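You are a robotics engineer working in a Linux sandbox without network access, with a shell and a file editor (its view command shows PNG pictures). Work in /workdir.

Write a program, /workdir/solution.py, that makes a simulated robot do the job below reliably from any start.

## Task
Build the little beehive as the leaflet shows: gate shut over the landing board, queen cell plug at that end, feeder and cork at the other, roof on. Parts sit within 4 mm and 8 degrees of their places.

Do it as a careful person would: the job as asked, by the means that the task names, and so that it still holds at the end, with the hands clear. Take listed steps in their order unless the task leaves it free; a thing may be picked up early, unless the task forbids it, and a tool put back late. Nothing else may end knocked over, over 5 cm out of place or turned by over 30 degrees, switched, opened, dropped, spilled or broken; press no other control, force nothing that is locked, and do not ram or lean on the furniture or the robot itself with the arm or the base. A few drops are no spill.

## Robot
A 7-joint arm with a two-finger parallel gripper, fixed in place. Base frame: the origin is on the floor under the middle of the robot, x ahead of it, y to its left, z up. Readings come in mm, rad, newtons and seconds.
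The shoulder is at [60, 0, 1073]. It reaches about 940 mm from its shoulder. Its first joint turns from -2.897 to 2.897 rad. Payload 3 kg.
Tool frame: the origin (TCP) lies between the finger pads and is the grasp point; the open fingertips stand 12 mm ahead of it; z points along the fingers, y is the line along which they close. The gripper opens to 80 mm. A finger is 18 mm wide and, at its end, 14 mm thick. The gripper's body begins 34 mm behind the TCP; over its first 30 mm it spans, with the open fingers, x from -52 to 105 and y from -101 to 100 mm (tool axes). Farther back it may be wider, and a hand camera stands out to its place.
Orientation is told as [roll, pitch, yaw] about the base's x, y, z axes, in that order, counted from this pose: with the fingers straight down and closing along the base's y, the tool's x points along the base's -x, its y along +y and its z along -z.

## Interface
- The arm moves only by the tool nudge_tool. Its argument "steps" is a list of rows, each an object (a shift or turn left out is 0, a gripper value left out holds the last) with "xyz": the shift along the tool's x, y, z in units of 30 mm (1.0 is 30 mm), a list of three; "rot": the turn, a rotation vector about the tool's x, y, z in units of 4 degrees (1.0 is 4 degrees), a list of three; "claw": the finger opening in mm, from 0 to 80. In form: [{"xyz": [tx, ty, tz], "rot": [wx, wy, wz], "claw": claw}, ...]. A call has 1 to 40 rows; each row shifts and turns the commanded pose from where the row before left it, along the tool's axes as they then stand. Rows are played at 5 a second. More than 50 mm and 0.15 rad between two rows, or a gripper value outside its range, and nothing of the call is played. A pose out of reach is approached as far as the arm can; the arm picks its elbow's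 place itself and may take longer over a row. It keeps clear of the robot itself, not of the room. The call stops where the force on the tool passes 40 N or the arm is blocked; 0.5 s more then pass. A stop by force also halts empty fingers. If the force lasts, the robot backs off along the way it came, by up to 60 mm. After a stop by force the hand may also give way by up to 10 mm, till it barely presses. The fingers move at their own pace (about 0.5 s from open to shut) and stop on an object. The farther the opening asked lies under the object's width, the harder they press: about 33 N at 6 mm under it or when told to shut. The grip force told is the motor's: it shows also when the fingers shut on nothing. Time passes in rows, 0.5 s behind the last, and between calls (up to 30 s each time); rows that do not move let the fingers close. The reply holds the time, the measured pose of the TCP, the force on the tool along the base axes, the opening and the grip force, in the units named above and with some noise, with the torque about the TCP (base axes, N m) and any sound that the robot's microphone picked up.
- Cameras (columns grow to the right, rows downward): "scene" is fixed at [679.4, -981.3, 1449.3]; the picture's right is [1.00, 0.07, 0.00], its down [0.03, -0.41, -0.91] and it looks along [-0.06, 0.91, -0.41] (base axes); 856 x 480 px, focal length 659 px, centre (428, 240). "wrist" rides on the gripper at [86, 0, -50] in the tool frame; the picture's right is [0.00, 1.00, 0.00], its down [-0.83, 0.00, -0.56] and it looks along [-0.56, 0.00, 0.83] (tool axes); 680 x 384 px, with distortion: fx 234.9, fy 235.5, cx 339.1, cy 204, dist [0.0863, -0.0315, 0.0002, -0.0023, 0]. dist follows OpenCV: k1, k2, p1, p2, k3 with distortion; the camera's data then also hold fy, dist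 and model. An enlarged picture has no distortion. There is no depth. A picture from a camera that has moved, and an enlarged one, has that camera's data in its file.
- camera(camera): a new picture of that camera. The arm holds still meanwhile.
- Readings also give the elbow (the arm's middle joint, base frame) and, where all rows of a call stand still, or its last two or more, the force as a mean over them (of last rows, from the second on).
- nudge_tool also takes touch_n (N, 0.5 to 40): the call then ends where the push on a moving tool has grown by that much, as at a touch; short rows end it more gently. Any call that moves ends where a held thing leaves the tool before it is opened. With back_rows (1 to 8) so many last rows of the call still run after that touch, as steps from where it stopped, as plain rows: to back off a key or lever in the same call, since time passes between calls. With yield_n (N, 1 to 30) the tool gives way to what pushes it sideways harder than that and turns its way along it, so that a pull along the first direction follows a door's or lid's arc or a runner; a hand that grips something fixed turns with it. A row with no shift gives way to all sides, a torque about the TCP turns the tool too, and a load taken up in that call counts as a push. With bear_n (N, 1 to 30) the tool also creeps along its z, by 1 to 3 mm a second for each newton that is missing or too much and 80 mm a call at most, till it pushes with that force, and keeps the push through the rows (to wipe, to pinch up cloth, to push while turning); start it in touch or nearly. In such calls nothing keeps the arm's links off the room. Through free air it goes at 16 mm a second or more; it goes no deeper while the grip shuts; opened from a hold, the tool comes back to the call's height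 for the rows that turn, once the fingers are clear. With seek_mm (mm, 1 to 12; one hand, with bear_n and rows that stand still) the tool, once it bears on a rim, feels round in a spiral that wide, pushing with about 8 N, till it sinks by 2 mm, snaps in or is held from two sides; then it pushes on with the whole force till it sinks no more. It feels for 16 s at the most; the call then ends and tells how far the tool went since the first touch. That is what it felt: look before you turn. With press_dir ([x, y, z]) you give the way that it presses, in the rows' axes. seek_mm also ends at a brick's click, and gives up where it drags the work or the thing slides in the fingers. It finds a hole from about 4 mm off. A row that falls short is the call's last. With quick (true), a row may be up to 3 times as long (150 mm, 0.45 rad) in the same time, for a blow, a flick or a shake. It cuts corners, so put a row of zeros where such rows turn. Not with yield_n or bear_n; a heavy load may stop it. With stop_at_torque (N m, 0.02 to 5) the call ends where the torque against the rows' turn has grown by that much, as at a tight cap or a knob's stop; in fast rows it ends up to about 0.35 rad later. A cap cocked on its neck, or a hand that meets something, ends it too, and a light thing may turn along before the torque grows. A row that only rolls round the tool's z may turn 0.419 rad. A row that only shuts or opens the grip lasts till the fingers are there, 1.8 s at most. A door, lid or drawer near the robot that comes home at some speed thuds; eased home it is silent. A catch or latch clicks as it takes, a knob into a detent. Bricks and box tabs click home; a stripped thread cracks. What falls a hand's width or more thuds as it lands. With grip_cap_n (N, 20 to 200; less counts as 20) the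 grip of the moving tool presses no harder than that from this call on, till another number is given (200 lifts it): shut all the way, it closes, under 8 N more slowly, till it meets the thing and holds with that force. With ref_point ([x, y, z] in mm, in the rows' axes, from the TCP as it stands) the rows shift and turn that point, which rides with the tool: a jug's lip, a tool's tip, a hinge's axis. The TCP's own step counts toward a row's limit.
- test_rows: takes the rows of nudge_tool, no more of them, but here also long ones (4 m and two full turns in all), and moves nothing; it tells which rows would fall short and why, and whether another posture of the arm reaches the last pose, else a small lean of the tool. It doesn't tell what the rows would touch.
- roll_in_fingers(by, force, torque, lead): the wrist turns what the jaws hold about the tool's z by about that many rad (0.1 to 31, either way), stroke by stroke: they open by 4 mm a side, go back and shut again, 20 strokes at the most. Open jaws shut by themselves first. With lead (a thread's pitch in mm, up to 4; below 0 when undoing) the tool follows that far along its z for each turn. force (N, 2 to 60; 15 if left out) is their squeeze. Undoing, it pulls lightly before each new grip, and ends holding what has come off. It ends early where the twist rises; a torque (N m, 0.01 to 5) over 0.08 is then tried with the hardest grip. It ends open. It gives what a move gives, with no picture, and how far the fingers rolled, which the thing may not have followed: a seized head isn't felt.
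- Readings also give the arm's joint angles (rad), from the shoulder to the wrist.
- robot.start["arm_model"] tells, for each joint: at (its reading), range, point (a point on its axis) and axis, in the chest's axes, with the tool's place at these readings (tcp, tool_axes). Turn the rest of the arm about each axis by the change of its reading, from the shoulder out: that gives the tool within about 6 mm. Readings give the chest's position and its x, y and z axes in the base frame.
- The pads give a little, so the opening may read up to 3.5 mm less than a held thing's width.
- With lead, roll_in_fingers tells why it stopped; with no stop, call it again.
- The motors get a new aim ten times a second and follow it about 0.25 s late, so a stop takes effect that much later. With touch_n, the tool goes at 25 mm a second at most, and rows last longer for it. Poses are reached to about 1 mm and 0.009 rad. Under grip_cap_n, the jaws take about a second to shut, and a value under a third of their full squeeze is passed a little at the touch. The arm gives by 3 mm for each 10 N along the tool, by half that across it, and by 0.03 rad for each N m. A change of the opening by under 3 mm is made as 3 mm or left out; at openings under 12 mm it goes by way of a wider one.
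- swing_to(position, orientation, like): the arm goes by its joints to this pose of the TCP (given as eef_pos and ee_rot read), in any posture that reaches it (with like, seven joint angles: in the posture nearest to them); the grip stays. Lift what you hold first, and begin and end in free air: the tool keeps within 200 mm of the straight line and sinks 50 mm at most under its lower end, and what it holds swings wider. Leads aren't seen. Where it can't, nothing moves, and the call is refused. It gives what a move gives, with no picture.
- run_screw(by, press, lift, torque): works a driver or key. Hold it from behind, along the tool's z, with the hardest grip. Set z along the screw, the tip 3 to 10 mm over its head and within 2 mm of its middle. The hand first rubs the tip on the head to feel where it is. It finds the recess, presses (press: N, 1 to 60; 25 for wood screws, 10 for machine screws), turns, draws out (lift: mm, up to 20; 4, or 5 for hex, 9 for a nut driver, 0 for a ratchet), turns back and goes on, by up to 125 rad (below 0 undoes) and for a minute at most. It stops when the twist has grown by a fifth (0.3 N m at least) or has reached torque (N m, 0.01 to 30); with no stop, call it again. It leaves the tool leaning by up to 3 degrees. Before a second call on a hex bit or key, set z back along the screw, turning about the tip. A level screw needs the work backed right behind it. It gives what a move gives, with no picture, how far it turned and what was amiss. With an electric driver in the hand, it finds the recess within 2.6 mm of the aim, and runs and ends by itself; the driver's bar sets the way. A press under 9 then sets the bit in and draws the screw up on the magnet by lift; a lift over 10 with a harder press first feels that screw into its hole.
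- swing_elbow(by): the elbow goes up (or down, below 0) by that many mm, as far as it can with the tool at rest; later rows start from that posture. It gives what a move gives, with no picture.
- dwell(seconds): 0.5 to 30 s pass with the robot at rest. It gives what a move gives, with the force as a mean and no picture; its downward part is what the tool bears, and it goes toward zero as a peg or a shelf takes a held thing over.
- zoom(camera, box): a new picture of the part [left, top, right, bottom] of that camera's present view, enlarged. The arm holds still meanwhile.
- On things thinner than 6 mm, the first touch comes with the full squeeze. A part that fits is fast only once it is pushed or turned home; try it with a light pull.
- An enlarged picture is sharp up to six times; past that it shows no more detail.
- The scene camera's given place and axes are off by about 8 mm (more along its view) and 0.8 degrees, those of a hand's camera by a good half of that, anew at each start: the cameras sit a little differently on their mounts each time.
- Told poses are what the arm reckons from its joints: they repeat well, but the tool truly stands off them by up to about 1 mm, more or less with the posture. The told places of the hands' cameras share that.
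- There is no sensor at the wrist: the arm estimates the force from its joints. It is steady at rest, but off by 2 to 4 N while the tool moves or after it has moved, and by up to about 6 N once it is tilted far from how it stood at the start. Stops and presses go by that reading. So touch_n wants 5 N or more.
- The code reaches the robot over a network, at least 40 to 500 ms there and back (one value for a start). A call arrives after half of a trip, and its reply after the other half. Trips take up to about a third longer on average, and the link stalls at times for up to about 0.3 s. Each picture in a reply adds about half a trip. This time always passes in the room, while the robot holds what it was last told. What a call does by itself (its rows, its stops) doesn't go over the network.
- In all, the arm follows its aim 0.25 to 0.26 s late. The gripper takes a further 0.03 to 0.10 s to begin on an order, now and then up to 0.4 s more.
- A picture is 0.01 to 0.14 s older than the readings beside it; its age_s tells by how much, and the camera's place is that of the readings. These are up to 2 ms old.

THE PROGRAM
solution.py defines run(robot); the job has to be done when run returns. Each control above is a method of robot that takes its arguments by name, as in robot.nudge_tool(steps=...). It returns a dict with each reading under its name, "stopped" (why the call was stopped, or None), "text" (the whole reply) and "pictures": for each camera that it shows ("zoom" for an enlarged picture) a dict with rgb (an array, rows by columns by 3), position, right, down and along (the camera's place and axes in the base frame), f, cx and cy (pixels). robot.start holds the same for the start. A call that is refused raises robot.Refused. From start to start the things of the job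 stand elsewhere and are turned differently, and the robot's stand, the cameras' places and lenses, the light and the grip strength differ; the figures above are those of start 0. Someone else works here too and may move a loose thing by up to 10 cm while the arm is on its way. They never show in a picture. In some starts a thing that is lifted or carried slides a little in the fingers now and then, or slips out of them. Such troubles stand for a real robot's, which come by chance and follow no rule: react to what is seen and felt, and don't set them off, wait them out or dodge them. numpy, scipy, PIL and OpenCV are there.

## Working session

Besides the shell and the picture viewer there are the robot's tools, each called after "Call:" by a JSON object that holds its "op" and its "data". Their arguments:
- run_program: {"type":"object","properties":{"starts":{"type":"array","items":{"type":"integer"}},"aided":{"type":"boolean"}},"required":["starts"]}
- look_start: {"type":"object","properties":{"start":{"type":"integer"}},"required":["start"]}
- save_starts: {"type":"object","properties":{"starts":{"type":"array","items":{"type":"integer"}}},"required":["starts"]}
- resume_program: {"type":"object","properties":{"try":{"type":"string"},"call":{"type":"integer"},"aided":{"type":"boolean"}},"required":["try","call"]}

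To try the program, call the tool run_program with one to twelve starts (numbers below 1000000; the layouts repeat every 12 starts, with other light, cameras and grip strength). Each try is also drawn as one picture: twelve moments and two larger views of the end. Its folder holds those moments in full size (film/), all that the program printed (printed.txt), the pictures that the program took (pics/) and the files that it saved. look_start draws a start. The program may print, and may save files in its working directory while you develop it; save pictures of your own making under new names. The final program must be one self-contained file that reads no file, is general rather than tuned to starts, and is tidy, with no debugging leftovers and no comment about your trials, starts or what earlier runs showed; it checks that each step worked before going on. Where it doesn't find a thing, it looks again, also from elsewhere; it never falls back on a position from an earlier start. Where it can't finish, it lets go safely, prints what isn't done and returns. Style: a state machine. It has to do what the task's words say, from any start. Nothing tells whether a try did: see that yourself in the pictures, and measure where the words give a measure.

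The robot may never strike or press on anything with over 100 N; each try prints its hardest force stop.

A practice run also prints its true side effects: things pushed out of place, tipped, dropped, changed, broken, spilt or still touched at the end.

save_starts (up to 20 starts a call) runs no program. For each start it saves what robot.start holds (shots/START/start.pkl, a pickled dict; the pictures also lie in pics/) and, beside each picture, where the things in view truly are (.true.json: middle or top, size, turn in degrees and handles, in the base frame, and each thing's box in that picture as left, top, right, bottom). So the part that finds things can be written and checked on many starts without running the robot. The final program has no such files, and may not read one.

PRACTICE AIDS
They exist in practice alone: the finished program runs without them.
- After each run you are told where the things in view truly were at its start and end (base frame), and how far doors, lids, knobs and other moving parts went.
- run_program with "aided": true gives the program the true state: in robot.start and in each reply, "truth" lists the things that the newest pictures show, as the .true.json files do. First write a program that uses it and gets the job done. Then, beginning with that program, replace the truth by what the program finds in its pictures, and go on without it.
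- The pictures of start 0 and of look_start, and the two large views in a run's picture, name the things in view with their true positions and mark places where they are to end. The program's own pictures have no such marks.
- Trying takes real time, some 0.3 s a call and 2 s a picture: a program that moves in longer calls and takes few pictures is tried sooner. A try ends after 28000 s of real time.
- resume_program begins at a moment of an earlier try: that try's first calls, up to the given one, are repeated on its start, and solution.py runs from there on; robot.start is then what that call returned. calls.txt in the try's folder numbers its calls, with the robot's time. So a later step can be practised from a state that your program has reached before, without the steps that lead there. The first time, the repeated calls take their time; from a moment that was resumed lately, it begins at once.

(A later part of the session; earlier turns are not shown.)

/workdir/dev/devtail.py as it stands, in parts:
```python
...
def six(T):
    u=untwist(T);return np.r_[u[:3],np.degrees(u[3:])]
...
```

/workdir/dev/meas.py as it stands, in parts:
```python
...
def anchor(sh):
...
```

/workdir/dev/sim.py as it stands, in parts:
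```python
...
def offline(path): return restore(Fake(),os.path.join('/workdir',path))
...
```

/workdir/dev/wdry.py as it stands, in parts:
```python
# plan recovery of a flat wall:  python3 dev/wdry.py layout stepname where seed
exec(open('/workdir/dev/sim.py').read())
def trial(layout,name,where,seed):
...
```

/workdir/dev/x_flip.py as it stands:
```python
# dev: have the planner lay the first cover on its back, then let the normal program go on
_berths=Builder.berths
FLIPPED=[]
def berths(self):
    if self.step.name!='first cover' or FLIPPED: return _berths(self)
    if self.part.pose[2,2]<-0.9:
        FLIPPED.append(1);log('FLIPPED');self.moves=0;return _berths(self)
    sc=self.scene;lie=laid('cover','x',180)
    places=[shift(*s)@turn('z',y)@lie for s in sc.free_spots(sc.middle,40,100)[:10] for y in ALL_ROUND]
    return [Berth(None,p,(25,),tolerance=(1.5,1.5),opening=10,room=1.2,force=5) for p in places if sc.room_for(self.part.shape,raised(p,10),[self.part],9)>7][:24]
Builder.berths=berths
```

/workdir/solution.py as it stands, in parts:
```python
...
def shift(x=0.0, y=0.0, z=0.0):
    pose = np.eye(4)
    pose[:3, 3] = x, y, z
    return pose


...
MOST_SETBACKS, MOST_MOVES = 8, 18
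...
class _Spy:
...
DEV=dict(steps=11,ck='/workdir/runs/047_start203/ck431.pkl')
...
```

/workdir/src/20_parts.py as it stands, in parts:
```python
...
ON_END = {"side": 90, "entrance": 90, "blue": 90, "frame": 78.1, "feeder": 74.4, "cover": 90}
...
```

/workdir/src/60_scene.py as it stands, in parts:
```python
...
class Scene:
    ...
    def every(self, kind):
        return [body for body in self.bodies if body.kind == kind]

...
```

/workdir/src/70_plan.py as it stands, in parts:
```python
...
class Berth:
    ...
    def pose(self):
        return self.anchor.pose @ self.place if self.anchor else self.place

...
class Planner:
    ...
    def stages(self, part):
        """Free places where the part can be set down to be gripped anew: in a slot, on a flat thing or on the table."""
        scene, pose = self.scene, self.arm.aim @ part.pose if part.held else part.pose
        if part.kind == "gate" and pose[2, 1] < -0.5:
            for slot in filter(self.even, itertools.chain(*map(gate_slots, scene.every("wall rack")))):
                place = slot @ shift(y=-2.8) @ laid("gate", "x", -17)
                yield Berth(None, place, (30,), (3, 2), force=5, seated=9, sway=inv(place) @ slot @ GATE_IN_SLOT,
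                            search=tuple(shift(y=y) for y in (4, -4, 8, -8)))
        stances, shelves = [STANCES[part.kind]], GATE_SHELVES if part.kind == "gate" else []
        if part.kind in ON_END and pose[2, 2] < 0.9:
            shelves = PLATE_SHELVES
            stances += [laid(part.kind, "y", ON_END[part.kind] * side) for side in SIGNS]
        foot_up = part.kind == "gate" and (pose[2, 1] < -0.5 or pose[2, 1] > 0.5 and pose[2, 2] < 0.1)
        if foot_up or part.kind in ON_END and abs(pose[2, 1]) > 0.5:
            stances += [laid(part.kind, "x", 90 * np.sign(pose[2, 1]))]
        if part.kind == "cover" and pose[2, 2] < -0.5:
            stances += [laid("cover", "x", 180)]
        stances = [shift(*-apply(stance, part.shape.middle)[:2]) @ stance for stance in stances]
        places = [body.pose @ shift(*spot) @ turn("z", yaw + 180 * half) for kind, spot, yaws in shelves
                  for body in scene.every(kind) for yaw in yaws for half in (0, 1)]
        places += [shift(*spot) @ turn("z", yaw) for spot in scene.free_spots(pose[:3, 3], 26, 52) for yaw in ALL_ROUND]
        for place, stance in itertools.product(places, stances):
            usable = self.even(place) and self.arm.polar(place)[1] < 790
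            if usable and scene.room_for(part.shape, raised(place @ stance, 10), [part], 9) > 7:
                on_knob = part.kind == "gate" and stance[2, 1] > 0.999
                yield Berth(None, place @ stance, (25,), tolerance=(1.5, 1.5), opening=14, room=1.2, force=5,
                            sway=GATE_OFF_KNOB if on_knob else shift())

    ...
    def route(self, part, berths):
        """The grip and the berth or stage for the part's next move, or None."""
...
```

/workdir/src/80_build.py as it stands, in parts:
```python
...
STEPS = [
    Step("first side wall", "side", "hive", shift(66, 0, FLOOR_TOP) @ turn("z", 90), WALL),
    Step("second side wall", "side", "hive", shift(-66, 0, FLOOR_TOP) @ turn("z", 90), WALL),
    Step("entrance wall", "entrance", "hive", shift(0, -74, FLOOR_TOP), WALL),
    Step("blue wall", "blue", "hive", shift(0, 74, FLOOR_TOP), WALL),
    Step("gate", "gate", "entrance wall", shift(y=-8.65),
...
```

```bash
cd /workdir; cat src/80_build.py
```

```text
# ---------------------------------------------------------------- the leaflet's steps


@dataclasses.dataclass
class Step:
    """A part and its place: on the hive, between its side walls, or on an earlier step's part.

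    Where the fingers have no room at that place, the part is let go a little aside.
    """
    name: str
    kind: str
    on: str
    place: np.ndarray
    berth: dict
    aside: np.ndarray = dataclasses.field(default_factory=shift)


def foot_inward(degrees):
    """Swings the gate about its top, with its foot towards the wall."""
    return shift(z=85) @ turn("x", degrees) @ shift(z=-85)


WALL = dict(stops=(148, 132), tolerance=(0.55, 0.55))
HUNG = dict(stops=(110, 15), opening=3.4, room=-1.5, force=5)
LOOSE = dict(tolerance=(0.7, 0.7), opening=4.4, room=-0.5, force=5)
PEG = dict(stops=(50, 14), tolerance=(0.25, 0.25), force=8, seated=6.5)
STEPS = [
    Step("first side wall", "side", "hive", shift(66, 0, FLOOR_TOP) @ turn("z", 90), WALL),
    Step("second side wall", "side", "hive", shift(-66, 0, FLOOR_TOP) @ turn("z", 90), WALL),
    Step("entrance wall", "entrance", "hive", shift(0, -74, FLOOR_TOP), WALL),
    Step("blue wall", "blue", "hive", shift(0, 74, FLOOR_TOP), WALL),
    Step("gate", "gate", "entrance wall", shift(y=-8.65),
         dict(tolerance=(0.4, 1.2), drop=True, room=0.5, force=5, slant=-0.14), shift(y=-1.2) @ foot_inward(3.7)),
    Step("first frame", "frame", "walls", shift(0, -45, 38), dict(LOOSE, stops=(100, 8)), shift(0, 14.5, 10)),
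    Step("second frame", "frame", "walls", shift(0, -15, 38), HUNG),
    Step("third frame", "frame", "walls", shift(0, 15, 38), HUNG),
    Step("feeder", "feeder", "walls", shift(0, 45, 38), dict(LOOSE, stops=(95, 8), drop=True, slant=0.08),
         shift(0, -11, 17.5)),
    Step("first cover", "cover", "walls", shift(0, -29.9, 116), dict(LOOSE, stops=(55, 8), drop=True),
         shift(0, 17, 4.5)),
    Step("second cover", "cover", "walls", shift(0, 29.3, 116), dict(LOOSE, stops=(40, 8), drop=True),
         shift(0, 0.6, 23) @ turn("x", 14)),
    Step("queen cell plug", "plug", "first cover", shift(z=16), PEG),
    Step("cork", "cork", "second cover", shift(z=16), PEG),
    Step("roof", "roof", "hive", shift(z=131), dict(stops=(45,), tolerance=(0.8, 0.8))),
]

# How parts are apt to come to rest short of their places.
HITCHES = {
    "gate": [*(shift(z=height) for height in (10, 20, 30, 40)),
             *(shift(x, -9) @ foot_inward(-lean) for x in (-12, -6, 0, 6, 12) for lean in (0, 8, 16))],
    "first frame": [shift(0, 14.5, 10)],
    "feeder": [shift(0, -11, 10)],
    "first cover": [shift(y=17)],
    "second cover": [shift(0, y + 28 * side, 8) @ turn("x", -18 * side) @ shift(0, -28 * side, -8)
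                     for y, side in ((-4, 1), (3, -1))],
    "queen cell plug": [shift(z=height) for height in (4, 9)],
    "cork": [shift(z=height) for height in (4, 9)],
}

IN_HAND = spread(1.0, 0.35, 1.0, 0.35, 1.2, 0.35)
SLID_IN_HAND = spread(6, 0.4, 6, 0.4, 8, 0.4)
SEARCH = tuple(shift(x * size, y * size) for size in (0.7, 1.3) for x, y in ((1, 0), (-1, 0), (0, 1), (0, -1)))
GATE_SEARCH = tuple(shift(x) @ foot_inward(2 * k) for k, x in enumerate((0, 0.7, -0.7, 1.3, -1.3), 1))
EAR_PLAY = 1.5  # an ear that sticks out farther is in the way of the covers' lips
MOST_SETBACKS, MOST_MOVES = 8, 18


def misplacement(body, pose, goal):
    """How far the body's middle is from where the goal has it, and by how many degrees it is turned."""
    offset = apply(inv(goal) @ pose, body.shape.middle) - body.shape.middle
    if SYMMETRY.get(body.kind) is ALL_ROUND:
        return offset, angle_between(pose[:3, 2], goal[:3, 2])
    return offset, min(apart(pose, goal @ turn("z", yaw))[1] for yaw in SYMMETRY.get(body.kind, (0, 180)))


class Builder:
    """The state machine.  Each state is a method that returns the next one."""

    def __init__(self, robot):
        self.scene = Scene(robot)
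        self.arm, self.planner = self.scene.arm, Planner(self.scene)
        self.built = {}
        self.step = self.part = self.hold = self.grip = self.home = self.berth = self.once_released = None
        self.pull = self.shunt = None
        self.hand_views = []
        self.setbacks = self.moves = 0

    def run(self):
        """Whatever goes wrong in a state is told and leads to recovery, or at last to giving up."""
        state = self.survey
        while state and self.setbacks <= MOST_SETBACKS + 3:
            try:
                log("STATE", state.__name__, self.step and self.step.name)
                state = state()
            except Exception as trouble:
                log("SETBACK", __import__("traceback").format_exc() * (type(trouble) is not Setback), trouble)
                print(f"{type(trouble).__name__}: {trouble}")
                self.setbacks += 1
                state = self.recover
        if state:
            self.give_up()

    # -- where things belong

    @property
    def hive(self):
        return self.scene.one("hive")

    def seat(self, step):
        """The body that the step's part goes onto, and the part's pose in that body's frame."""
        if step.on == "walls":
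            first, second = (apply(inv(self.hive.pose) @ self.built[name].pose, 95 * UP)
                             for name in ("first side wall", "second side wall"))
            return self.hive, shift(*(first + second)[:2] / 2) @ turn("z", heading(first - second)) @ step.place
        return self.built.get(step.on, self.hive), step.place

    def berths(self):
        """Where the part may be let go.  The gate's foot is led along its wall into the rails, where it slides home."""
        step, part = self.step, self.part
        anchor, place = self.seat(step)
        upright = (part.pose[2, 2] > 0.9) if not part.held else (abs(part.pose[2, 2]) > 0.93)
        if part.kind == "gate":
            place = inv(self.hive.pose) @ anchor.pose @ place @ step.aside
            return [Berth(self.hive, raised(place, height), (135 - height, 61 - height), search=GATE_SEARCH,
                          price=height, **step.berth) for height in (45, 46.3, 47.5)]
        if part.kind in PEGS and not upright:
            return Berth(anchor, raised(place, 4.5), (45, 24), (0.35, 0.35), drop=True, opening=6, room=1,
                         search=SEARCH).turns(range(0, 360, 15))
        return Berth(anchor, place @ step.aside, search=SEARCH, **step.berth).turns(SYMMETRY.get(part.kind, (0, 180)))

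    # -- states

    def survey(self):
        self.scene.survey()
        return self.choose

    def choose(self):
        """Takes the leaflet's next step and the nearest loose part for it."""
        checkpoint(self)
        self.step = next((step for step in STEPS if step.name not in self.built), None)
        self.part, self.setbacks, self.moves = None, 0, 0
        self.planner.mishaps.clear()
        return self.locate if self.step else self.finish

    def locate(self):
        """Makes sure that a part for the step is known; one that may lie in many ways gets a close look."""
        scene, kind = self.scene, self.step.kind
        if self.part is None:
            loose = [body for body in scene.every(kind) if body not in self.built.values()]
            if not loose:
                scene.take_stock(scene.sweep(turned=-6 if self.setbacks % 2 else 4))
                raise Setback(f"the {self.step.name} was not in sight")
            self.part = min(loose, key=self.effort)
        if kind in ("gate", *PEGS):
            self.sight(self.part, scene.views_of(self.part, None, 200, 35))
        if kind in PEGS and self.part.pose[2, 2] < -0.9:
            spun = [self.part.pose @ turn("z", yaw) for yaw in ALL_ROUND]
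            costs = [min(self.planner.pick_cost(self.part, pose, hold) for hold in HOLDS[kind]) for pose in spun]
            self.part.pose = spun[np.argmin(costs)]
        return self.plan

    def effort(self, body):
        """Orders loose parts of one kind: first those that can be gripped, then the upright, then the nearer."""
        blocked = all(self.planner.pick_cost(body, body.pose, hold) == np.inf for hold in HOLDS[body.kind])
        return blocked, body.pose[2, 2] < 0.9, np.linalg.norm(body.middle - self.arm.shoulder)

    def plan(self):
        """Chooses the part's next move: a usual grip if there is one, else a drag, a rescue or a shift of the hive."""
        planner, part, berths = self.planner, self.part, self.berths()
        self.count_move()
        route = planner.route(part, berths)
        if route:
            self.once_released = self.check if route[1].anchor else self.locate
        else:
            servable = functools.partial(planner.servable, part, berths)
            self.shunt = None if servable() else planner.haul(servable)
            if self.shunt:
                return self.haul
            self.pull = planner.pull(part, berths)
            if part.kind in PEGS or not (self.pull or part.kind in WALLS):
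                route, self.once_released = planner.rescue(part), self.recover
                log("  RESCUE", route and route[0].width)
        if route:
            self.hold, self.berth = route
            log("  route hold", six(self.hold.approach), "tool polar", self.arm.polar(self.part.pose @ self.hold.approach),
                "berth", self.berth.anchor and self.berth.anchor.kind, self.arm.polar(self.berth.pose @ self.hold.pose))
            return self.grasp
        if self.pull:
            return self.drag
        if part not in self.hive.riders and not planner.picks(part, HOLDS[part.kind]):
            self.shunt = planner.haul(lambda: bool(planner.picks(part, HOLDS[part.kind])))
        if not self.shunt:
            raise Setback(f"there is no grip on the {self.step.name}")
        return self.haul

    def count_move(self):
        self.moves += 1
        if self.moves > MOST_MOVES:
            raise Setback(f"the {self.step.name} does not get to its place")

    def sight(self, body, views, distance=3, angle=3):
        """Fits a resting body to new pictures, as it rested before or as it may have tilted."""
        before, lean = body.pose, LEANS.get(body.kind, 0.1)
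        if body.kind not in RACKED:
            body.put(self.scene.rested(body))
        fit_either(body, views, self.scene.bodies, spread(distance, distance, 0.4, *[min(lean, 0.7)] * 2, angle),
                   spread(distance, distance, 2.5, *[max(lean, 2)] * 2, angle), 0.18)
        merit = merit_of(body, views, self.scene.bodies)
        log("  sight", body.kind, round(merit, 2), six(inv(before) @ body.pose))
        overlay(views[-1], self.scene.bodies, "sight_" + body.kind)
        if merit < (FOUND - 0.12 if body.kind in PEGS and len(views) == 1 else FOUND):
            body.put(before)
            body.lost = True
            raise Setback(f"the {body.kind} is not where it was")
        sunk = self.scene.table - apply(body.pose, body.shape.points)[:, 2].min()
        if body.kind in PEGS and body.pose[2, 2] > 0.98:
            sunk = self.scene.rested(body)[2, 3] - body.pose[2, 3]
        body.put(raised(body.pose, max(0, sunk)))

    def grasp(self):
        """Looks at the part once more from just above it, grips it and lifts it."""
        scene, arm, part, hold = self.scene, self.arm, self.part, self.hold
        arm.fingers(hold.opening)
        scene.travel(standoff(part.pose @ hold.approach))
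        for _ in range(3):
            before = part.pose
            self.sight(part, [scene.shoot(part)])
            if max(apart(before, part.pose)) < 3:
                break
            if self.planner.pick_cost(part, part.pose, hold) == np.inf:
                return self.plan
            arm.go(standoff(part.pose @ hold.approach), rest=1)
        tool = part.pose @ hold.approach
        arm.go(standoff(tool, 28))
        if not arm.feel(tool, 8, 25):
            arm.move(standoff(tool))
            self.planner.mishaps[hold] += 1
            raise Setback(f"the fingers met something at the {self.step.name}")
        arm.fingers(0)
        log("  gap", arm.gap, "squeeze", arm.squeeze)
        if arm.squeeze < 5 or not -4.5 < arm.gap - hold.width < 2.5:
            arm.fingers(hold.opening)
            arm.move(standoff(tool))
            self.planner.mishaps[hold] += 1
            raise Setback(f"the fingers missed the {self.step.name}")
        if part in self.hive.riders:
            self.hive.riders.remove(part)
        else:
            self.home = Berth(None, part.pose, (35,), (0.7, 0.7), opening=hold.opening - hold.width, room=1, force=5)
        self.grip = part.pose = inv(hold.pose)
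        self.hand_views = []
        part.held = True
        aside = self.planner.way_out(tool)
        if aside.any():
            log("  way out", aside)
            arm.feel(shift(*aside + 2 * UP) @ tool, 8)
        arm.go(raised(arm.aim, 35), speed=60, rest=1)
        self.still_held()
        self.sight_in_hand(scene.shoot(part, margin=30))
        part.pose, self.hand_views = self.grip, []
        return self.carry

    def still_held(self):
        if self.arm.gap < max(self.hold.width - 6, 1.5):
            below = raised(self.arm.pose, -self.scene.lowest(self.arm.pose))
            self.part.pose, self.part.held = below @ self.part.pose, False
            raise Setback(f"the {self.step.name} slipped out of the fingers")

    def tool_for(self, height, offset=np.eye(4)):
        return self.berth.over(height) @ offset @ inv(self.part.pose)

    def carry(self):
        """Takes the part over its berth; it comes down to the hive only if that is still in its place."""
        scene, tool = self.scene, self.tool_for(self.berth.stops[0])
        self.still_held()
        if self.berth.anchor and self.part.kind != "roof":
            scene.travel(scene.cruising(tool, -6))
            self.still_held()
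            scene.confirm(self.hive, [scene.shoot(self.hive)])
        scene.travel(self.tool_for(self.berth.stops[0]))
        return self.insert

    def sight_in_hand(self, view):
        """Fits the held part to the picture, as it was gripped or as it may have slid since."""
        part, bodies = self.part, self.scene.bodies
        part.pose = self.grip
        if fit_either(part, [view], bodies, IN_HAND, SLID_IN_HAND):
            log("  SLID")
            self.grip, self.hand_views = part.pose, []
        if part.kind == "gate" and self.berth.anchor:
            self.find_sag(view)
        if part.kind not in PEGS and edge_share(part, [view], bodies) < 0.42:
            self.find_swung(view)
        self.hand_views = self.hand_views[:2] + [view]
        settle({part: IN_HAND}, self.hand_views, bodies)
        log("  in hand %.2f" % edge_share(part, [view], bodies), six(part.pose @ self.hold.pose))

    def find_sag(self, view):
        """Finds how far the held gate's foot has sagged outward; the pose that explains most edges wins."""
        part, bodies, found = self.part, self.scene.bodies, []
        for start in (part.pose, *(inv(self.hold.pose) @ foot_inward(-sag) for sag in range(0, 16, 3))):
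< truncated lines 304-307 >
...) - 0.4).sum() - 2 * max(inward, 0), part.pose))
        self.grip = part.pose = max(found, key=lambda pair: pair[0])[1]
        self.hand_views = []

    def find_swung(self, view):
        """Finds a held part that has swung far round in the fingers; it is a setback if its berth no longer suits."""
        part, hold, found = self.part, self.hold, [(FOUND, self.part.pose)]
        pads = [(-7, 0, FINGERTIP - 2), (7, 0, FINGERTIP - 2), (0, 0, 0)]
        for angle, depth in itertools.product(range(-90, 91, 10), (0, 10, 20)):
            part.pose = turn("y", angle) @ shift(z=depth) @ inv(hold.pose)
            share = fit(part, [view], self.scene.bodies, SLID_IN_HAND)
            if part.shape.distance(apply(inv(part.pose), pads)).min() < hold.width / 2:
                found.append((share, part.pose))
        self.grip = part.pose = max(found, key=lambda pair: pair[0])[1]
        self.hand_views = []
        log("  SWUNG", round(max(share for share, _ in found), 2), six(part.pose @ hold.pose))
        swung = Hold(inv(part.pose), hold.width, hold.width)
        if len(found) > 1 and self.planner.place_cost(part, self.berth, swung) == np.inf:
            raise Setback(f"the {self.step.name} has swung round in the fingers")

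    def line_up(self, height, offset=np.eye(4)):
        """Brings the held part over its berth, by pictures that show both."""
        scene, part, berth = self.scene, self.part, self.berth
        for share in (1, 0.8, 0.6, 0.6, 0.6):
            goal = blend(self.arm.aim, self.tool_for(height, offset), share)
            guard = dict(touch_n=15) if goal[2, 3] < self.arm.aim[2, 3] - 10 else {}
            self.arm.go(goal, speed=25 if guard else 90, rest=1, **guard)
            self.still_held()
            mouth = Body(part.kind, raised(berth.pose, berth.stops[-1] - 10))
            view = scene.shoot(part, mouth, margin=30)
            last = height == berth.stops[-1]
            if not (last and berth.anchor and part.kind == "gate"):
                self.sight_in_hand(view)
            if berth.anchor and part.kind != "roof" and view.pose[2, 3] > berth.pose[2, 3] + 15:
                fit(berth.anchor, [view], scene.bodies, on_table(1.5, 0.7))
                log("  anchor %.2f" % edge_share(berth.anchor, [view], scene.bodies), six(berth.anchor.pose)[[0, 1, 5]])
            error = inv(self.tool_for(height, offset) @ part.pose) @ view.tool @ part.pose
            points = part.shape.points
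            if berth.anchor:
                points = points[points[:, 2] < part.shape.low[2] + 5]
            miss = abs(apply(error, points) - points)[:, :2].max(0)
            log("  line", round(height), "miss", miss, six(error))
            overlay(view, scene.bodies, "line_" + part.kind)
            if (miss < np.minimum(np.multiply(berth.tolerance, 1 if last else 4), 2)).all():
                return

    def insert(self):
        """Lines the part up and feels its way down; where it catches, tries again a little to the side."""
        arm, berth = self.arm, self.berth
        for height in berth.stops[:-1]:
            self.line_up(height)
        for offset in (np.eye(4), *berth.search):
            self.line_up(berth.stops[-1], offset)
            start = arm.aim
            end = raised(start, self.tool_for(0 if berth.drop else -3)[2, 3] - start[2, 3])
            for force in (berth.force, berth.force + 5):
                arm.feel(end, force, 25)
                self.still_held()
                height = arm.pose[2, 3] - self.tool_for(0)[2, 3]
                log("  down", six(offset)[[0, 1, 3]], "height %.1f" % height, FORCE[0])
                if height < berth.seated:
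                    return self.release
                if height > berth.stops[-1] - 8:
                    break
            arm.go(start, speed=60)
        if berth.anchor:
            self.planner.mishaps[self.hold] += 1
        else:
            self.planner.uneven.append(berth.pose)
        raise Setback(f"the {self.step.name} does not go in")

    def release(self):
        arm, part, berth = self.arm, self.part, self.berth
        arm.fingers(self.hold.width + berth.opening)
        part.pose, part.held = berth.pose @ berth.sway, False
        if berth.anchor:
            self.hive.riders.append(part)
        arm.go(raised(arm.aim, 25), speed=50)
        arm.go(self.arm.within_reach(raised(arm.aim, 45), 4), rest=1)
        return self.once_released

    def measure(self):
        """Looks at the part on the hive from two sides; tells how far it is from its place."""
        scene, part = self.scene, self.part
        released = inv(self.hive.pose) @ part.pose
        anchor, place = self.seat(self.step)
        part.pose = anchor.pose @ place
        small = part.shape.radius < 40
        views = scene.views_of(part, None, 200 if small else 240, 75 if small else 55, 8)
        if scene.confirm(self.hive, views):
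            self.moves += 4  # a move that shifts the hive is not to be made often
        anchor, place = self.seat(self.step)
        goal, results = anchor.pose @ place, []
        for guess in (goal, self.hive.pose @ released, *(goal @ hitch for hitch in HITCHES.get(self.step.name, ()))):
            for doubt, handicap in ((spread(1.5, 1.5, 1.5, 0.3, 0.3, 1), 0), (spread(2, 2, 3, 3, 3, 2), 0.07)):
                part.pose = guess
                fit(part, views, scene.bodies, doubt)
                overlap = -1.5 - separation(part.shape, part.pose, self.hive.shape, self.hive.pose, -1.5)
                merit = merit_of(part, views, scene.bodies) + 0.03 * (guess is goal) - handicap - 0.15 * overlap
                results.append((merit, part.pose))
        merit, part.pose = max(results, key=lambda result: result[0])
        offset, angle = misplacement(part, part.pose, goal)
        log("  measure", np.round([m for m, _ in results], 2), offset, round(angle, 1))
        overlay(views[0], scene.bodies, "check0_" + part.kind)
        overlay(views[-1], scene.bodies, "check1_" + part.kind)
        if merit < 0.5:
            self.hive.riders.remove(part)
            part.lost = True
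            raise Setback(f"the {self.step.name} is not at its place")
        return offset, angle

    def check(self):
        """Accepts the step, or chooses how to set the part right."""
        offset, angle = self.measure()
        leeway, across = 1.25 if self.moves > 2 else 1, abs(offset[0])
        sticks_out = (self.part.kind in ("frame", "feeder") and across > (EAR_PLAY if self.moves < 5 else 2.5)
                      and max(abs(offset[1:])) < max(across, 2.5))
        if np.linalg.norm([*offset[:2], max(offset[2], 0)]) < 2.9 * leeway and angle < 5 * leeway and not sticks_out:
            self.built[self.step.name] = self.part
            return self.choose
        self.count_move()
        if self.step.on == "walls" and np.linalg.norm(offset) < 30:
            return self.centre if sticks_out else self.shove
        if np.linalg.norm(offset[:2]) < 4 and angle < 8 and self.part.kind in ("gate", *PEGS):
            return self.press
        return self.locate

    def push(self, goal, start, end, tips, opening):
        """Lowers the fingertips to the height at the start and pushes on to the end, both in the goal's frame."""
        scene, arm = self.scene, self.arm
        spots = start, end, end + 4 * unit(start - end)
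        tools = [[goal @ shift(*spot, tips + FINGERTIP) @ turn("z", yaw) @ DOWN for spot in spots] for yaw in ACROSS]
        start, end, back = min(tools, key=lambda poses: self.planner.strain(poses[0]))
        arm.fingers(opening)
        scene.travel(raised(start, 50))
        if scene.confirm(self.hive, [scene.shoot(self.hive)]):
            return self.check
        arm.go(raised(start, 22))
        if arm.feel(start, 6, 25):
            arm.feel(end, 10, 12)
            log("  shoved", FORCE[0], six(inv(end) @ arm.pose))
            arm.move(back, speed=30)
        arm.go(raised(arm.aim, 60))
        return self.check

    def shove(self):
        """Pushes a part along the side walls, with the sides of the open fingers, until it is home."""
        part, (anchor, place) = self.part, self.seat(self.step)
        relative = inv(anchor.pose @ place) @ part.pose
        points, way = apply(relative, part.shape.cloud), -np.sign(apply(relative, part.shape.middle)[1])
        tips = (135.5 if self.step.name == "second cover" else 126) - place[2, 3]
        points = points[(points[:, 2] > tips) & (abs(points[:, 0]) < 45)]
        if not len(points):
            return self.locate
        start, end = (points[:, 1] * way).min() - 13, (part.shape.points[:, 1] * way).min() - 8.3
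        return self.push(anchor.pose @ place, np.array([0, way * start]), np.array([0, way * end]), tips, 44)

    def centre(self):
        """Pushes a hanging part, by the ear that sticks out of the side wall, to the hive's middle."""
        anchor, place = self.seat(self.step)
        offset = apply(inv(anchor.pose @ place) @ self.part.pose, self.part.shape.middle)[0]
        end = np.array([np.sign(offset) * 84.6, 0])
        return self.push(anchor.pose @ place, end + (offset + 4 * np.sign(offset), 0), end, 76, 0)

    def press(self):
        """Presses a part home with the shut fingers."""
        scene, arm, part = self.scene, self.arm, self.part
        anchor, place = self.seat(self.step)
        top = 0, -11 if part.kind == "gate" else 0, part.shape.high[2]
        point, end = apply(part.pose, top), apply(anchor.pose @ place, top)
        yaws = ACROSS if part.kind == "gate" else ALL_ROUND
        tools = [shift(*point + FINGERTIP * UP) @ turn("z", heading(self.hive.pose[:3, 0]) + yaw) @ DOWN
                 for yaw in yaws]
        rooms = [scene.room_for(hand_shape(0), raised(pose, -8), [part]) for pose in tools]
        tool = tools[np.argmin([self.planner.strain(pose) - room / 5 for pose, room in zip(tools, rooms)])]
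        arm.fingers(0)
        scene.travel(raised(tool, 45))
        arm.go(raised(tool, 6))
        arm.feel(raised(tool, end[2] - point[2] - 12), 10 if part.kind == "gate" else min(15 + 8 * self.moves, 39), 15)
        log("  pressed", FORCE[0], six(inv(tool) @ arm.pose))
        arm.go(raised(tool, 60))
        return self.check

    def drag(self):
        """Draws the part, if it is out of reach or hemmed in, or else a neighbour over the table by its top."""
        scene, arm, (part, tool, stroke) = self.scene, self.arm, self.pull
        log("  drag", part.kind, arm.polar(tool), stroke)
        arm.fingers(0)
        scene.travel(standoff(tool, 40))
        before = part.pose
        self.sight(part, [scene.shoot(part)])
        if max(apart(before, part.pose)) > 8:
            return self.plan
        arm.go(raised(tool, 8))
        arm.move(raised(tool, -10), speed=4, touch_n=6)
        arm.move(raised(arm.aim, -1.5), speed=2.5)
        down, touched = (inv(arm.aim)[:3, :3] @ -UP).tolist(), arm.pose
        way = [arm.aim] * 4 + divide(arm.aim, [shift(*stroke) @ arm.aim], 6)
        arm.follow(way, bear_n=7 if part.kind in PEGS else 10, press_dir=down)
        arm.aim, stroke = arm.pose, (arm.pose - touched)[:3, 3] * (1, 1, 0)
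        arm.move(raised(arm.aim, 20))
        arm.move(standoff(arm.aim, 50))
        part.pose = shift(*stroke * (0.5 if part.kind in PEGS else 0.85)) @ part.pose
        self.sight(part, scene.views_of(part, (0,), 240, 40), 10, 5)
        log("  dragged", (part.pose - before)[:3, 3], six(inv(before) @ part.pose)[3:])
        return self.plan

    def haul(self):
        """Slides the hive, if it is out of reach or in the way, over the table by one of its posts."""
        scene, arm, hive, (hold, stroke) = self.scene, self.arm, self.hive, self.shunt
        log("  haul", six(hold.pose), stroke)
        arm.fingers(hold.opening)
        scene.travel(standoff(hive.pose @ hold.pose))
        if scene.confirm(hive, [scene.shoot(hive)]):
            return self.plan
        tool = hive.pose @ hold.pose
        arm.go(standoff(tool, 28))
        if arm.feel(tool, 8, 25):
            arm.fingers(0)
            arm.move(shift(*stroke + UP) @ tool, speed=15, touch_n=25)
            log("  hauled", arm.gap, FORCE[0], (arm.pose - tool)[:3, 3])
            arm.fingers(hold.opening)
            hive.put(shift(*(arm.pose - tool)[:2, 3]) @ hive.pose)
        arm.go(raised(arm.aim, 70), speed=60)
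        scene.confirm(hive, scene.views_of(hive, (-40, 40), 280))
        return self.locate

    def recover(self):
        """Sets a held part down, gets the hand clear and finds the hive and the part anew."""
        scene, arm, part = self.scene, self.arm, self.part
        if scene.load:
            self.still_held()
            if arm.stopped and not self.berth.anchor:
                self.planner.uneven.append(self.berth.pose)
            arm.move(scene.cruising(arm.aim), speed=60)
            self.berth, self.once_released = self.planner.refuge(part, self.hold.width, self.home), self.recover
            return self.carry if self.berth else self.put_back
        arm.move(scene.cruising(arm.aim), speed=100)
        if self.setbacks > MOST_SETBACKS:
            return self.give_up
        if abs(arm.joints[2]) > 1:
            arm.move(scene.lifted(arm.aim, CRUISE + 170))
            arm.untwine()
        if not self.step:
            return self.survey
        if fit(self.hive, scene.views_of(self.hive, (0,), 300), scene.bodies, on_table(3, 1.5)) < STILL_THERE:
            scene.refind(self.hive)
        if part in self.hive.riders:
            return self.check
        for body in [body for body in scene.bodies if body.lost] or [part] * bool(part):
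            scene.refind(body)
            log("  refound", body.kind, body.middle.round(), "up", body.pose[2, :3])
        self.part = None
        return self.locate

    def put_back(self):
        """Takes a part that sits askew in the fingers back to where it came from."""
        self.scene.travel(self.arm.within_reach(self.scene.lifted(self.home.pose @ self.hold.pose, 80), 4))
        self.let_go()
        return self.recover

    def let_go(self):
        """Lowers the held part until it touches and opens the fingers there."""
        arm, part = self.arm, self.part
        arm.feel(raised(arm.aim, -self.scene.lowest(arm.aim) - 3), 5, 25)
        arm.fingers(self.hold.width + 10)
        part.pose, part.held = arm.pose @ part.pose, False

    def finish(self):
        self.arm.move(self.scene.cruising(self.arm.aim, 80))
        print("The hive is built.")

    def give_up(self):
        """Gets the hand free and tells what is not done."""
        with contextlib.suppress(self.arm.robot.Refused):
            if self.scene.load:
                self.let_go()
            self.arm.move(raised(self.arm.aim, 100), speed=60)
        print("Not done:", ", ".join(step.name for step in STEPS if step.name not in self.built))


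def run(robot):
    Builder(robot).run()
```

```bash
cd /workdir; cat > dev/flipdry.py <<'EOF'
exec(open('/workdir/dev/sim.py').read())
import inspect,textwrap
src=open('/workdir/src/70_plan.py').read().replace('if part.kind in ON_END and pose[2, 2] < 0.9:','if part.kind in ON_END and (pose[2, 2] < 0.9 or part.kind=="cover" and not FLIPPED):')
exec(src)
exec(open('/workdir/dev/x_flip.py').read())
b=offline(sys.argv[1]);st=[s for s in STEPS if s.name=='first cover'][0]
b.step=st;b.part=min(b.scene.every('cover'),key=b.effort)
for it in range(8):
    B=b.berths();t0=time.time();r=b.planner.route(b.part,B)
    if not r: print('no route %.0fs'%(time.time()-t0));break
    h,be=r;print('%.0fs'%(time.time()-t0),be.anchor and be.anchor.kind,six(h.pose).round(),be.pose[2,:3].round(1),flush=True)
    b.part.pose=be.pose@be.sway
    if be.anchor: break
EOF
for s in 203 199 201 205; do grep "CHECKPOINT .* 9 table" runs/047_start$s/log.txt; done; nproc
export OMP_NUM_THREADS=1; timeout 500 python3 dev/flipdry.py runs/047_start203/ck431.pkl
```

```text
[431 881s] CHECKPOINT 431 9 table 739.9
[393 896s] CHECKPOINT 393 9 table 740.1
[453 979s] CHECKPOINT 453 9 table 740.5
[367 881s] CHECKPOINT 367 9 table 739.9
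2
no route 2s
```

```bash
cd /workdir; export OMP_NUM_THREADS=1; (timeout 500 python3 dev/flipdry.py runs/047_start199/ck393.pkl > /tmp/f1.txt 2>&1; timeout 200 python3 dev/flipdry.py runs/047_start205/ck367.pkl > /tmp/f3.txt 2>&1) & timeout 500 python3 dev/flipdry.py runs/047_start201/ck453.pkl > /tmp/f2.txt 2>&1; wait; tail /tmp/f?.txt; cat dev/wdry.py
```

```text
==> /tmp/f1.txt <==
no route 1s

==> /tmp/f2.txt <==
no route 83s

==> /tmp/f3.txt <==
76s None [ 25.   0.  17.   0. 180.   0.] [0. 0. 1.]
74s None [  0.   0.  17.   0. 180.   0.] [0. 0. 1.]
# plan recovery of a flat wall:  python3 dev/wdry.py layout stepname where seed
exec(open('/workdir/dev/sim.py').read())
def trial(layout,name,where,seed):
    b=offline('dev/L2/ck10%02d.pkl'%layout);R=np.random.default_rng(seed)
    for st in STEPS:
        loose=[x for x in b.scene.every(st.kind) if x not in b.built.values()]
        b.step=st;b.part=min(loose,key=b.effort)
        if st.name==name: break
        a,p=b.seat(st);b.part.pose=a.pose@p;b.built[st.name]=b.part;b.hive.riders.append(b.part)
    sc,part=b.scene,b.part;rack=sc.one('wall rack').pose
    for _ in range(300):
        if where=='rack':
            lie=laid(part.kind,'x',-90);lie=shift(*-apply(lie,part.shape.middle)[:2])@lie
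            pose=rack@shift(R.uniform(-20,20),R.uniform(80,190),18)@turn('z',R.uniform(-20,20)+R.choice((0,180)))@lie
        else:
            spots=[s for s in sc.free_spots(sc.middle,40,120) if 520<np.hypot(*(s-b.arm.shoulder)[:2])<800]
            lie=laid(part.kind,'x',180 if where=='over' else -90);lie=shift(*-apply(lie,part.shape.middle)[:2])@lie
            pose=shift(*spots[R.integers(len(spots))])@turn('z',R.uniform(0,360))@lie
        if sc.room_for(part.shape,raised(pose,3),[part])>1: break
    else: print('no place');return
    part.pose=pose;out=[]
    t0=time.time()
    for it in range(8):
        B=b.berths();r=b.planner.route(part,B)
        if not r:
            d=b.planner.pull(part,B)
            if not d: out.append('STUCK picks=%d'%len(b.planner.picks(part,HOLDS[part.kind])));break
            out.append('drag %s %s'%(d[0].kind,d[2].round()[:2]));d[0].pose=shift(*d[2]*.8)@d[0].pose;continue
        h,be=r;t=be.pose@h.pose
        out.append('h%d lean %.0f->%.0f up%s z%.0f'%(HOLDS[part.kind].index(h),angle_between((part.pose@h.pose)[:3,2],-UP),angle_between(t[:3,2],-UP),be.pose[2,:3].round(0).astype(int),apply(be.pose,part.shape.points)[:,2].min()-sc.table))
        part.pose=be.pose@be.sway
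        if be.anchor: out.append('DONE');break
    print(layout,name,where,seed,six(inv(rack)@pose).round()[[0,1,5]],'%.0fs'%(time.time()-t0),' | '.join(out),flush=True)
if __name__=='__main__':
    for layout in eval(sys.argv[1]):
        for seed in eval(sys.argv[4]): trial(layout,sys.argv[2],sys.argv[3],seed+100*layout)
```

```bash
cd /workdir; grep -H "refound cover" runs/048_*/log.txt | cut -c1-120 | awk '!s[$1 $6 $7]++' | head -20; grep -H "CHECKPOINT .* \(9\|10\) table" runs/048_*/log.txt; cat dev/inject.py
```

```text
runs/048_start199/log.txt:[594 1457s]   refound cover [725. 152. 748.] up [0. 0. 1.]
runs/048_start202/log.txt:[632 1317s]   refound cover [766. 245. 748.] up [0.   0.01 1.  ]
runs/048_start203/log.txt:[876 1701s]   refound cover [669. 384. 748.] up [ 0.   -0.01  1.  ]
runs/048_start208/log.txt:[602 1131s]   refound cover [689. 234. 747.] up [ 0. -0.  1.]
runs/048_start210/log.txt:[623 1136s]   refound cover [749. 391. 747.] up [ 0.   -0.01 -1.  ]
runs/048_start210/log.txt:[673 1258s]   refound cover [528. 363. 864.] up [ 0. -0.  1.]
runs/048_start210/log.txt:[704 1354s]   refound cover [614. 276. 748.] up [ 0.  0. -1.]
runs/048_start210/log.txt:[755 1484s]   refound cover [449. 364. 864.] up [ 0. -0.  1.]
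runs/048_start210/log.txt:[802 1608s]   refound cover [468. 288. 864.] up [ 0. -0.  1.]
runs/048_start210/log.txt:[901 1853s]   refound cover [393. 310. 864.] up [0. 0. 1.]
runs/048_start210/log.txt:[921 1918s]   refound cover [393. 310. 864.] up [0. 0. 1.]
runs/048_start210/log.txt:[941 1990s]   refound cover [393. 309. 864.] up [-0.  0.  1.]
runs/048_start210/log.txt:[961 2054s]   refound cover [393. 310. 864.] up [ 0. -0.  1.]
runs/048_start199/log.txt:[550 1371s] CHECKPOINT 550 9 table 740.6
runs/048_start199/log.txt:[619 1498s] CHECKPOINT 619 10 table 740.6
runs/048_start200/log.txt:[2365 5283s] CHECKPOINT 2365 9 table 740.2
runs/048_start202/log.txt:[512 1030s] CHECKPOINT 512 9 table 740.7
runs/048_start203/log.txt:[806 1587s] CHECKPOINT 806 9 table 740.1
runs/048_start203/log.txt:[844 1646s] CHECKPOINT 844 10 table 740.1
runs/048_start208/log.txt:[569 1075s] CHECKPOINT 569 9 table 739.8
runs/048_start208/log.txt:[640 1187s] CHECKPOINT 640 10 table 739.8
runs/048_start210/log.txt:[538 991s] CHECKPOINT 538 9 table 740.0
runs/048_start210/log.txt:[577 1045s] CHECKPOINT 577 10 table 740.0
runs/048_start210/log.txt:[962 2073s] CHECKPOINT 962 10 table 740.0
# dev: open the fingers once in mid-carry for some steps, then let the normal recovery run
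_carry,_giveup=Builder.carry,Builder.give_up
def carry(self):
    if self.step.name not in DROPS: return _carry(self)
    DROPS.remove(self.step.name)
    sc,arm,part=self.scene,self.arm,self.part;robot=arm.robot
    goal=arm.within_reach(sc.lifted(self.tool_for(self.berth.stops[0]),CRUISE-6),4)
    way=divide(arm.aim,sc.way_to(goal,arm.aim),34)
    k=min(len(way)-1,int(RNG.integers(*DEV.get('rows',(0,7)))))
    rows=rows_through(arm.aim,way[:k+2]);rows[k]['claw']=min(80,self.hold.width+10)
    arm.note(robot.nudge_tool(steps=rows));arm.aim=arm.pose
    log('INJECT',self.step.name,k,'of',len(way),'low %.0f'%sc.lowest(arm.aim))
    arm.fingers(0)
    if arm.gap>1.5: log('INJECT STILL HELD',arm.gap)
    raise Setback('injected')
def give_up(self):
    log('GIVEUP',self.step and self.step.name)
    if not self.step or self.scene.load or self.step.kind in('side','blue','entrance'): return _giveup(self)
    STEPS[:]=[s for s in STEPS if s is not self.step and s.on!=self.step.name and s.kind!='roof']
    return self.choose
Builder.carry,Builder.give_up=carry,give_up
_run=run
def run(robot):
    global DROPS,RNG
    RNG=np.random.default_rng(int(robot.start['pictures']['wrist']['rgb'].sum()))
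    DROPS={str(RNG.choice(n.split('|'))) for n in DEV['drops']};log(DROPS)
    _run(robot)
```

```bash
cd /workdir; sed -n '/^\[577 /,/^\[640 /p' runs/048_start210/log.txt | cut -c1-160 | grep -v elbow | head -40; sed -n 620,626p runs/048_start210/calls.txt | cut -c1-120
cat > dev/x_flip2.py <<'EOF'
# dev: go on from a moment where the second cover lies on its back
_restore=restore
def restore(robot,path):
    b=_restore(robot,path);b.step=STEPS[10]
    b.part=[x for x in b.scene.every('cover') if x not in b.built.values()][0]
    b.part.pose=shift(749,391,b.scene.table);b.part.lost=True
    b.choose_=b.choose;return b
def run(robot):
    global MOST_SETBACKS
    robot=_Spy(robot);MOST_SETBACKS=2;del STEPS[11:]
    b=restore(robot,DEV['ck']);b.survey=b.recover;b.run()
EOF
./mk "dict(ck='/workdir/runs/048_start210/ck577.pkl')"; cat dev/x_flip2.py >> solution.py; python3 -m py_compile solution.py
```

```text
[577 1044s]   confirm hive 0.68 [ 0.9   0.38 -0.1 ]
[577 1045s]   measure [0.91 0.84 0.33 0.36 0.33 0.3 ] [ 0.4  -0.22  0.44] 0.2
[577 1045s] STATE choose first cover
[577 1045s] CHECKPOINT 577 10 table 740.0
[577 1045s] STATE locate second cover
[577 1045s] STATE plan second cover
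[577 1059s] STATE drag second cover
[577 1059s]   drag cover [ 26.76 690.84 769.84   0.14  -0.   118.91] [43.9  99.87  0.  ]
[580 1070s]   sight cover 0.96 [ 0.48 -1.03 -0.18  0.15 -0.26  0.34]
[582 1073s]   stop: stopped in row 17: the force on the tool changed by as much as was asked; the commanded pose now lies on the row's line, as far along as the
[582 1073s]   off [ 26.76 690.84 759.84   0.14  -0.   118.91] [-0.26 -0.15 -9.51 -0.25  0.1  -0.09] [106.  57.  80.] [ 0.59  0.87 -0.17  1.57  0.4   0.74 -2.36]
[590 1084s]   sight cover 0.97 [-16.17  -4.39  -0.45  -0.     0.24  -0.34]
[590 1084s]   dragged [44.68 99.29  0.03] [ 0.15 -0.02  0.  ]
[590 1084s] STATE plan second cover
[591 1085s]   route hold [ -25.    0.   17. -180.    0.    0.] tool polar [ 31.43 793.16 757.1   -0.    -0.    16.41] berth hive [ 41.08 642.62 894.67   0.03  -
[591 1085s] STATE grasp second cover
[594 1087s]   sight cover 1.05 [ 0.6  -0.94  0.1  -0.18 -0.1   0.16]
[597 1090s]   gap 56.2 squeeze 25.0
[599 1092s]   in hand 0.88 [ 0.26  0.05 -0.23 -0.1  -0.01  0.12]
[599 1092s] STATE carry second cover
[600 1096s] INJECT second cover 10 of 21 low 176
[601 1096s] SETBACK  injected
[601 1096s] STATE recover second cover
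[601 1096s] SETBACK  the second cover slipped out of the fingers
[601 1096s] STATE recover second cover
[623 1136s]   refind cover [747. 391. 745.] (np.float64(0.92), array([749., 391., 747.]), array([ 0.  , -0.01, -1.  ]))
[623 1136s]   refound cover [749. 391. 747.] up [ 0.   -0.01 -1.  ]
[623 1136s] STATE locate second cover
[623 1136s] STATE plan second cover
[624 1145s]   RESCUE 60.0458704863056
[624 1145s]   route hold [  5.59   0.09  -1.2  -43.92   5.16 162.57] tool polar [  29.23  788.53  756.4     0.49   -0.19 -111.73] berth None [ 24.05 644.09 831.
[624 1145s] STATE grasp second cover
[629 1154s]   sight cover 0.97 [ 0.15  0.66  0.11  0.05 -0.03 -0.06]
[632 1157s]   gap 56.2 squeeze 24.5
[634 1162s]   SWUNG 0.6 [-0.45  0.05 -0.07 -0.1  -0.6   0.13]
[634 1162s]   in hand 0.08 [-0.32  0.09 -0.26 -0.14 -0.68  0.21]
[634 1162s] STATE carry second cover
[637 1176s] STATE insert second cover
[639 1180s]   SWUNG 0.6 [-0.03  0.08 -0.54 -0.01 -0.56 -0.07]
[639 1180s]   in hand 0.10 [ 0.01  0.09 -0.59 -0.03 -0.59 -0.1 ]
620 1079.3 s zoom
621 1082.7 s nudge_tool
622 1084.0 s swing_elbow
623 1084.1 s zoom
624 1093.6 s test_rows
625 1094.7 s nudge_tool
626 1103.4 s nudge_tool
2739 solution.py
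```

Call:
{"op": "resume_program", "data": {"try": "048_start210", "call": 602, "aided": true}}

```text
start 210: the program ran to its end; ended at 1314 s after 116 calls; force stops 0; side effects: none; picture: runs/050_start210/film.png
truly, at the start (base frame, mm): hive floor middle [538.0, 376.0, 816.0], turned -39.0 degrees; notched side wall middle [385.0, 513.0, 790.0], turned -45.0 degrees; notched side wall middle [435.0, 562.0, 790.0], turned -45.0 degrees; blue end wall middle [484.0, 612.0, 804.0], turned -45.0 degrees; entrance wall middle [322.0, 449.0, 804.0], turned -45.0 degrees; wax frame middle [212.0, 587.0, 782.0], turned -45.0 degrees; wax frame middle [258.0, 633.0, 782.0], turned -45.0 degrees; wax frame middle [304.0, 679.0, 782.0], turned -45.0 degrees; red feeder middle [400.0, 771.0, 782.0], turned -179.0 degrees; entrance gate middle [449.0, 237.0, 745.0], turned 88.0 degrees; cover board middle [674.0, 297.0, 748.0], turned 48.0 degrees; cover board middle [762.0, 104.0, 748.0], turned -45.0 degrees; queen cell plug middle [609.0, 148.0, 750.0], turned -95.0 degrees; cork stopper middle [697.0, 74.0, 773.0], turned -45.0 degrees; hive roof middle [851.0, 246.0, 766.0], turned 45.0 degrees
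truly, at the end (base frame, mm): hive floor middle [537.0, 376.0, 816.0], turned -40.0 degrees; notched side wall middle [597.0, 345.0, 814.0], turned -130.0 degrees; notched side wall middle [495.0, 429.0, 814.0], turned -130.0 degrees; blue end wall middle [593.0, 445.0, 828.0], turned -40.0 degrees; entrance wall middle [496.0, 327.0, 828.0], turned -40.0 degrees; wax frame middle [537.0, 374.0, 820.0], turned -40.0 degrees; wax frame middle [556.0, 398.0, 820.0], turned -40.0 degrees; red feeder middle [575.0, 421.0, 820.0], turned -40.0 degrees; entrance gate middle [488.0, 318.0, 809.0], turned -40.0 degrees; cover board middle [566.0, 409.0, 864.0], turned -39.0 degrees; cover board middle [527.0, 364.0, 864.0], turned -40.0 degrees; queen cell plug middle [609.0, 148.0, 750.0], turned -95.0 degrees; cork stopper middle [697.0, 74.0, 773.0], turned -45.0 degrees; hive roof middle [852.0, 244.0, 766.0], turned 45.0 degrees; leaflet middle [885.0, 557.0, 873.0], turned -50.0 degrees
The hive is built.
```

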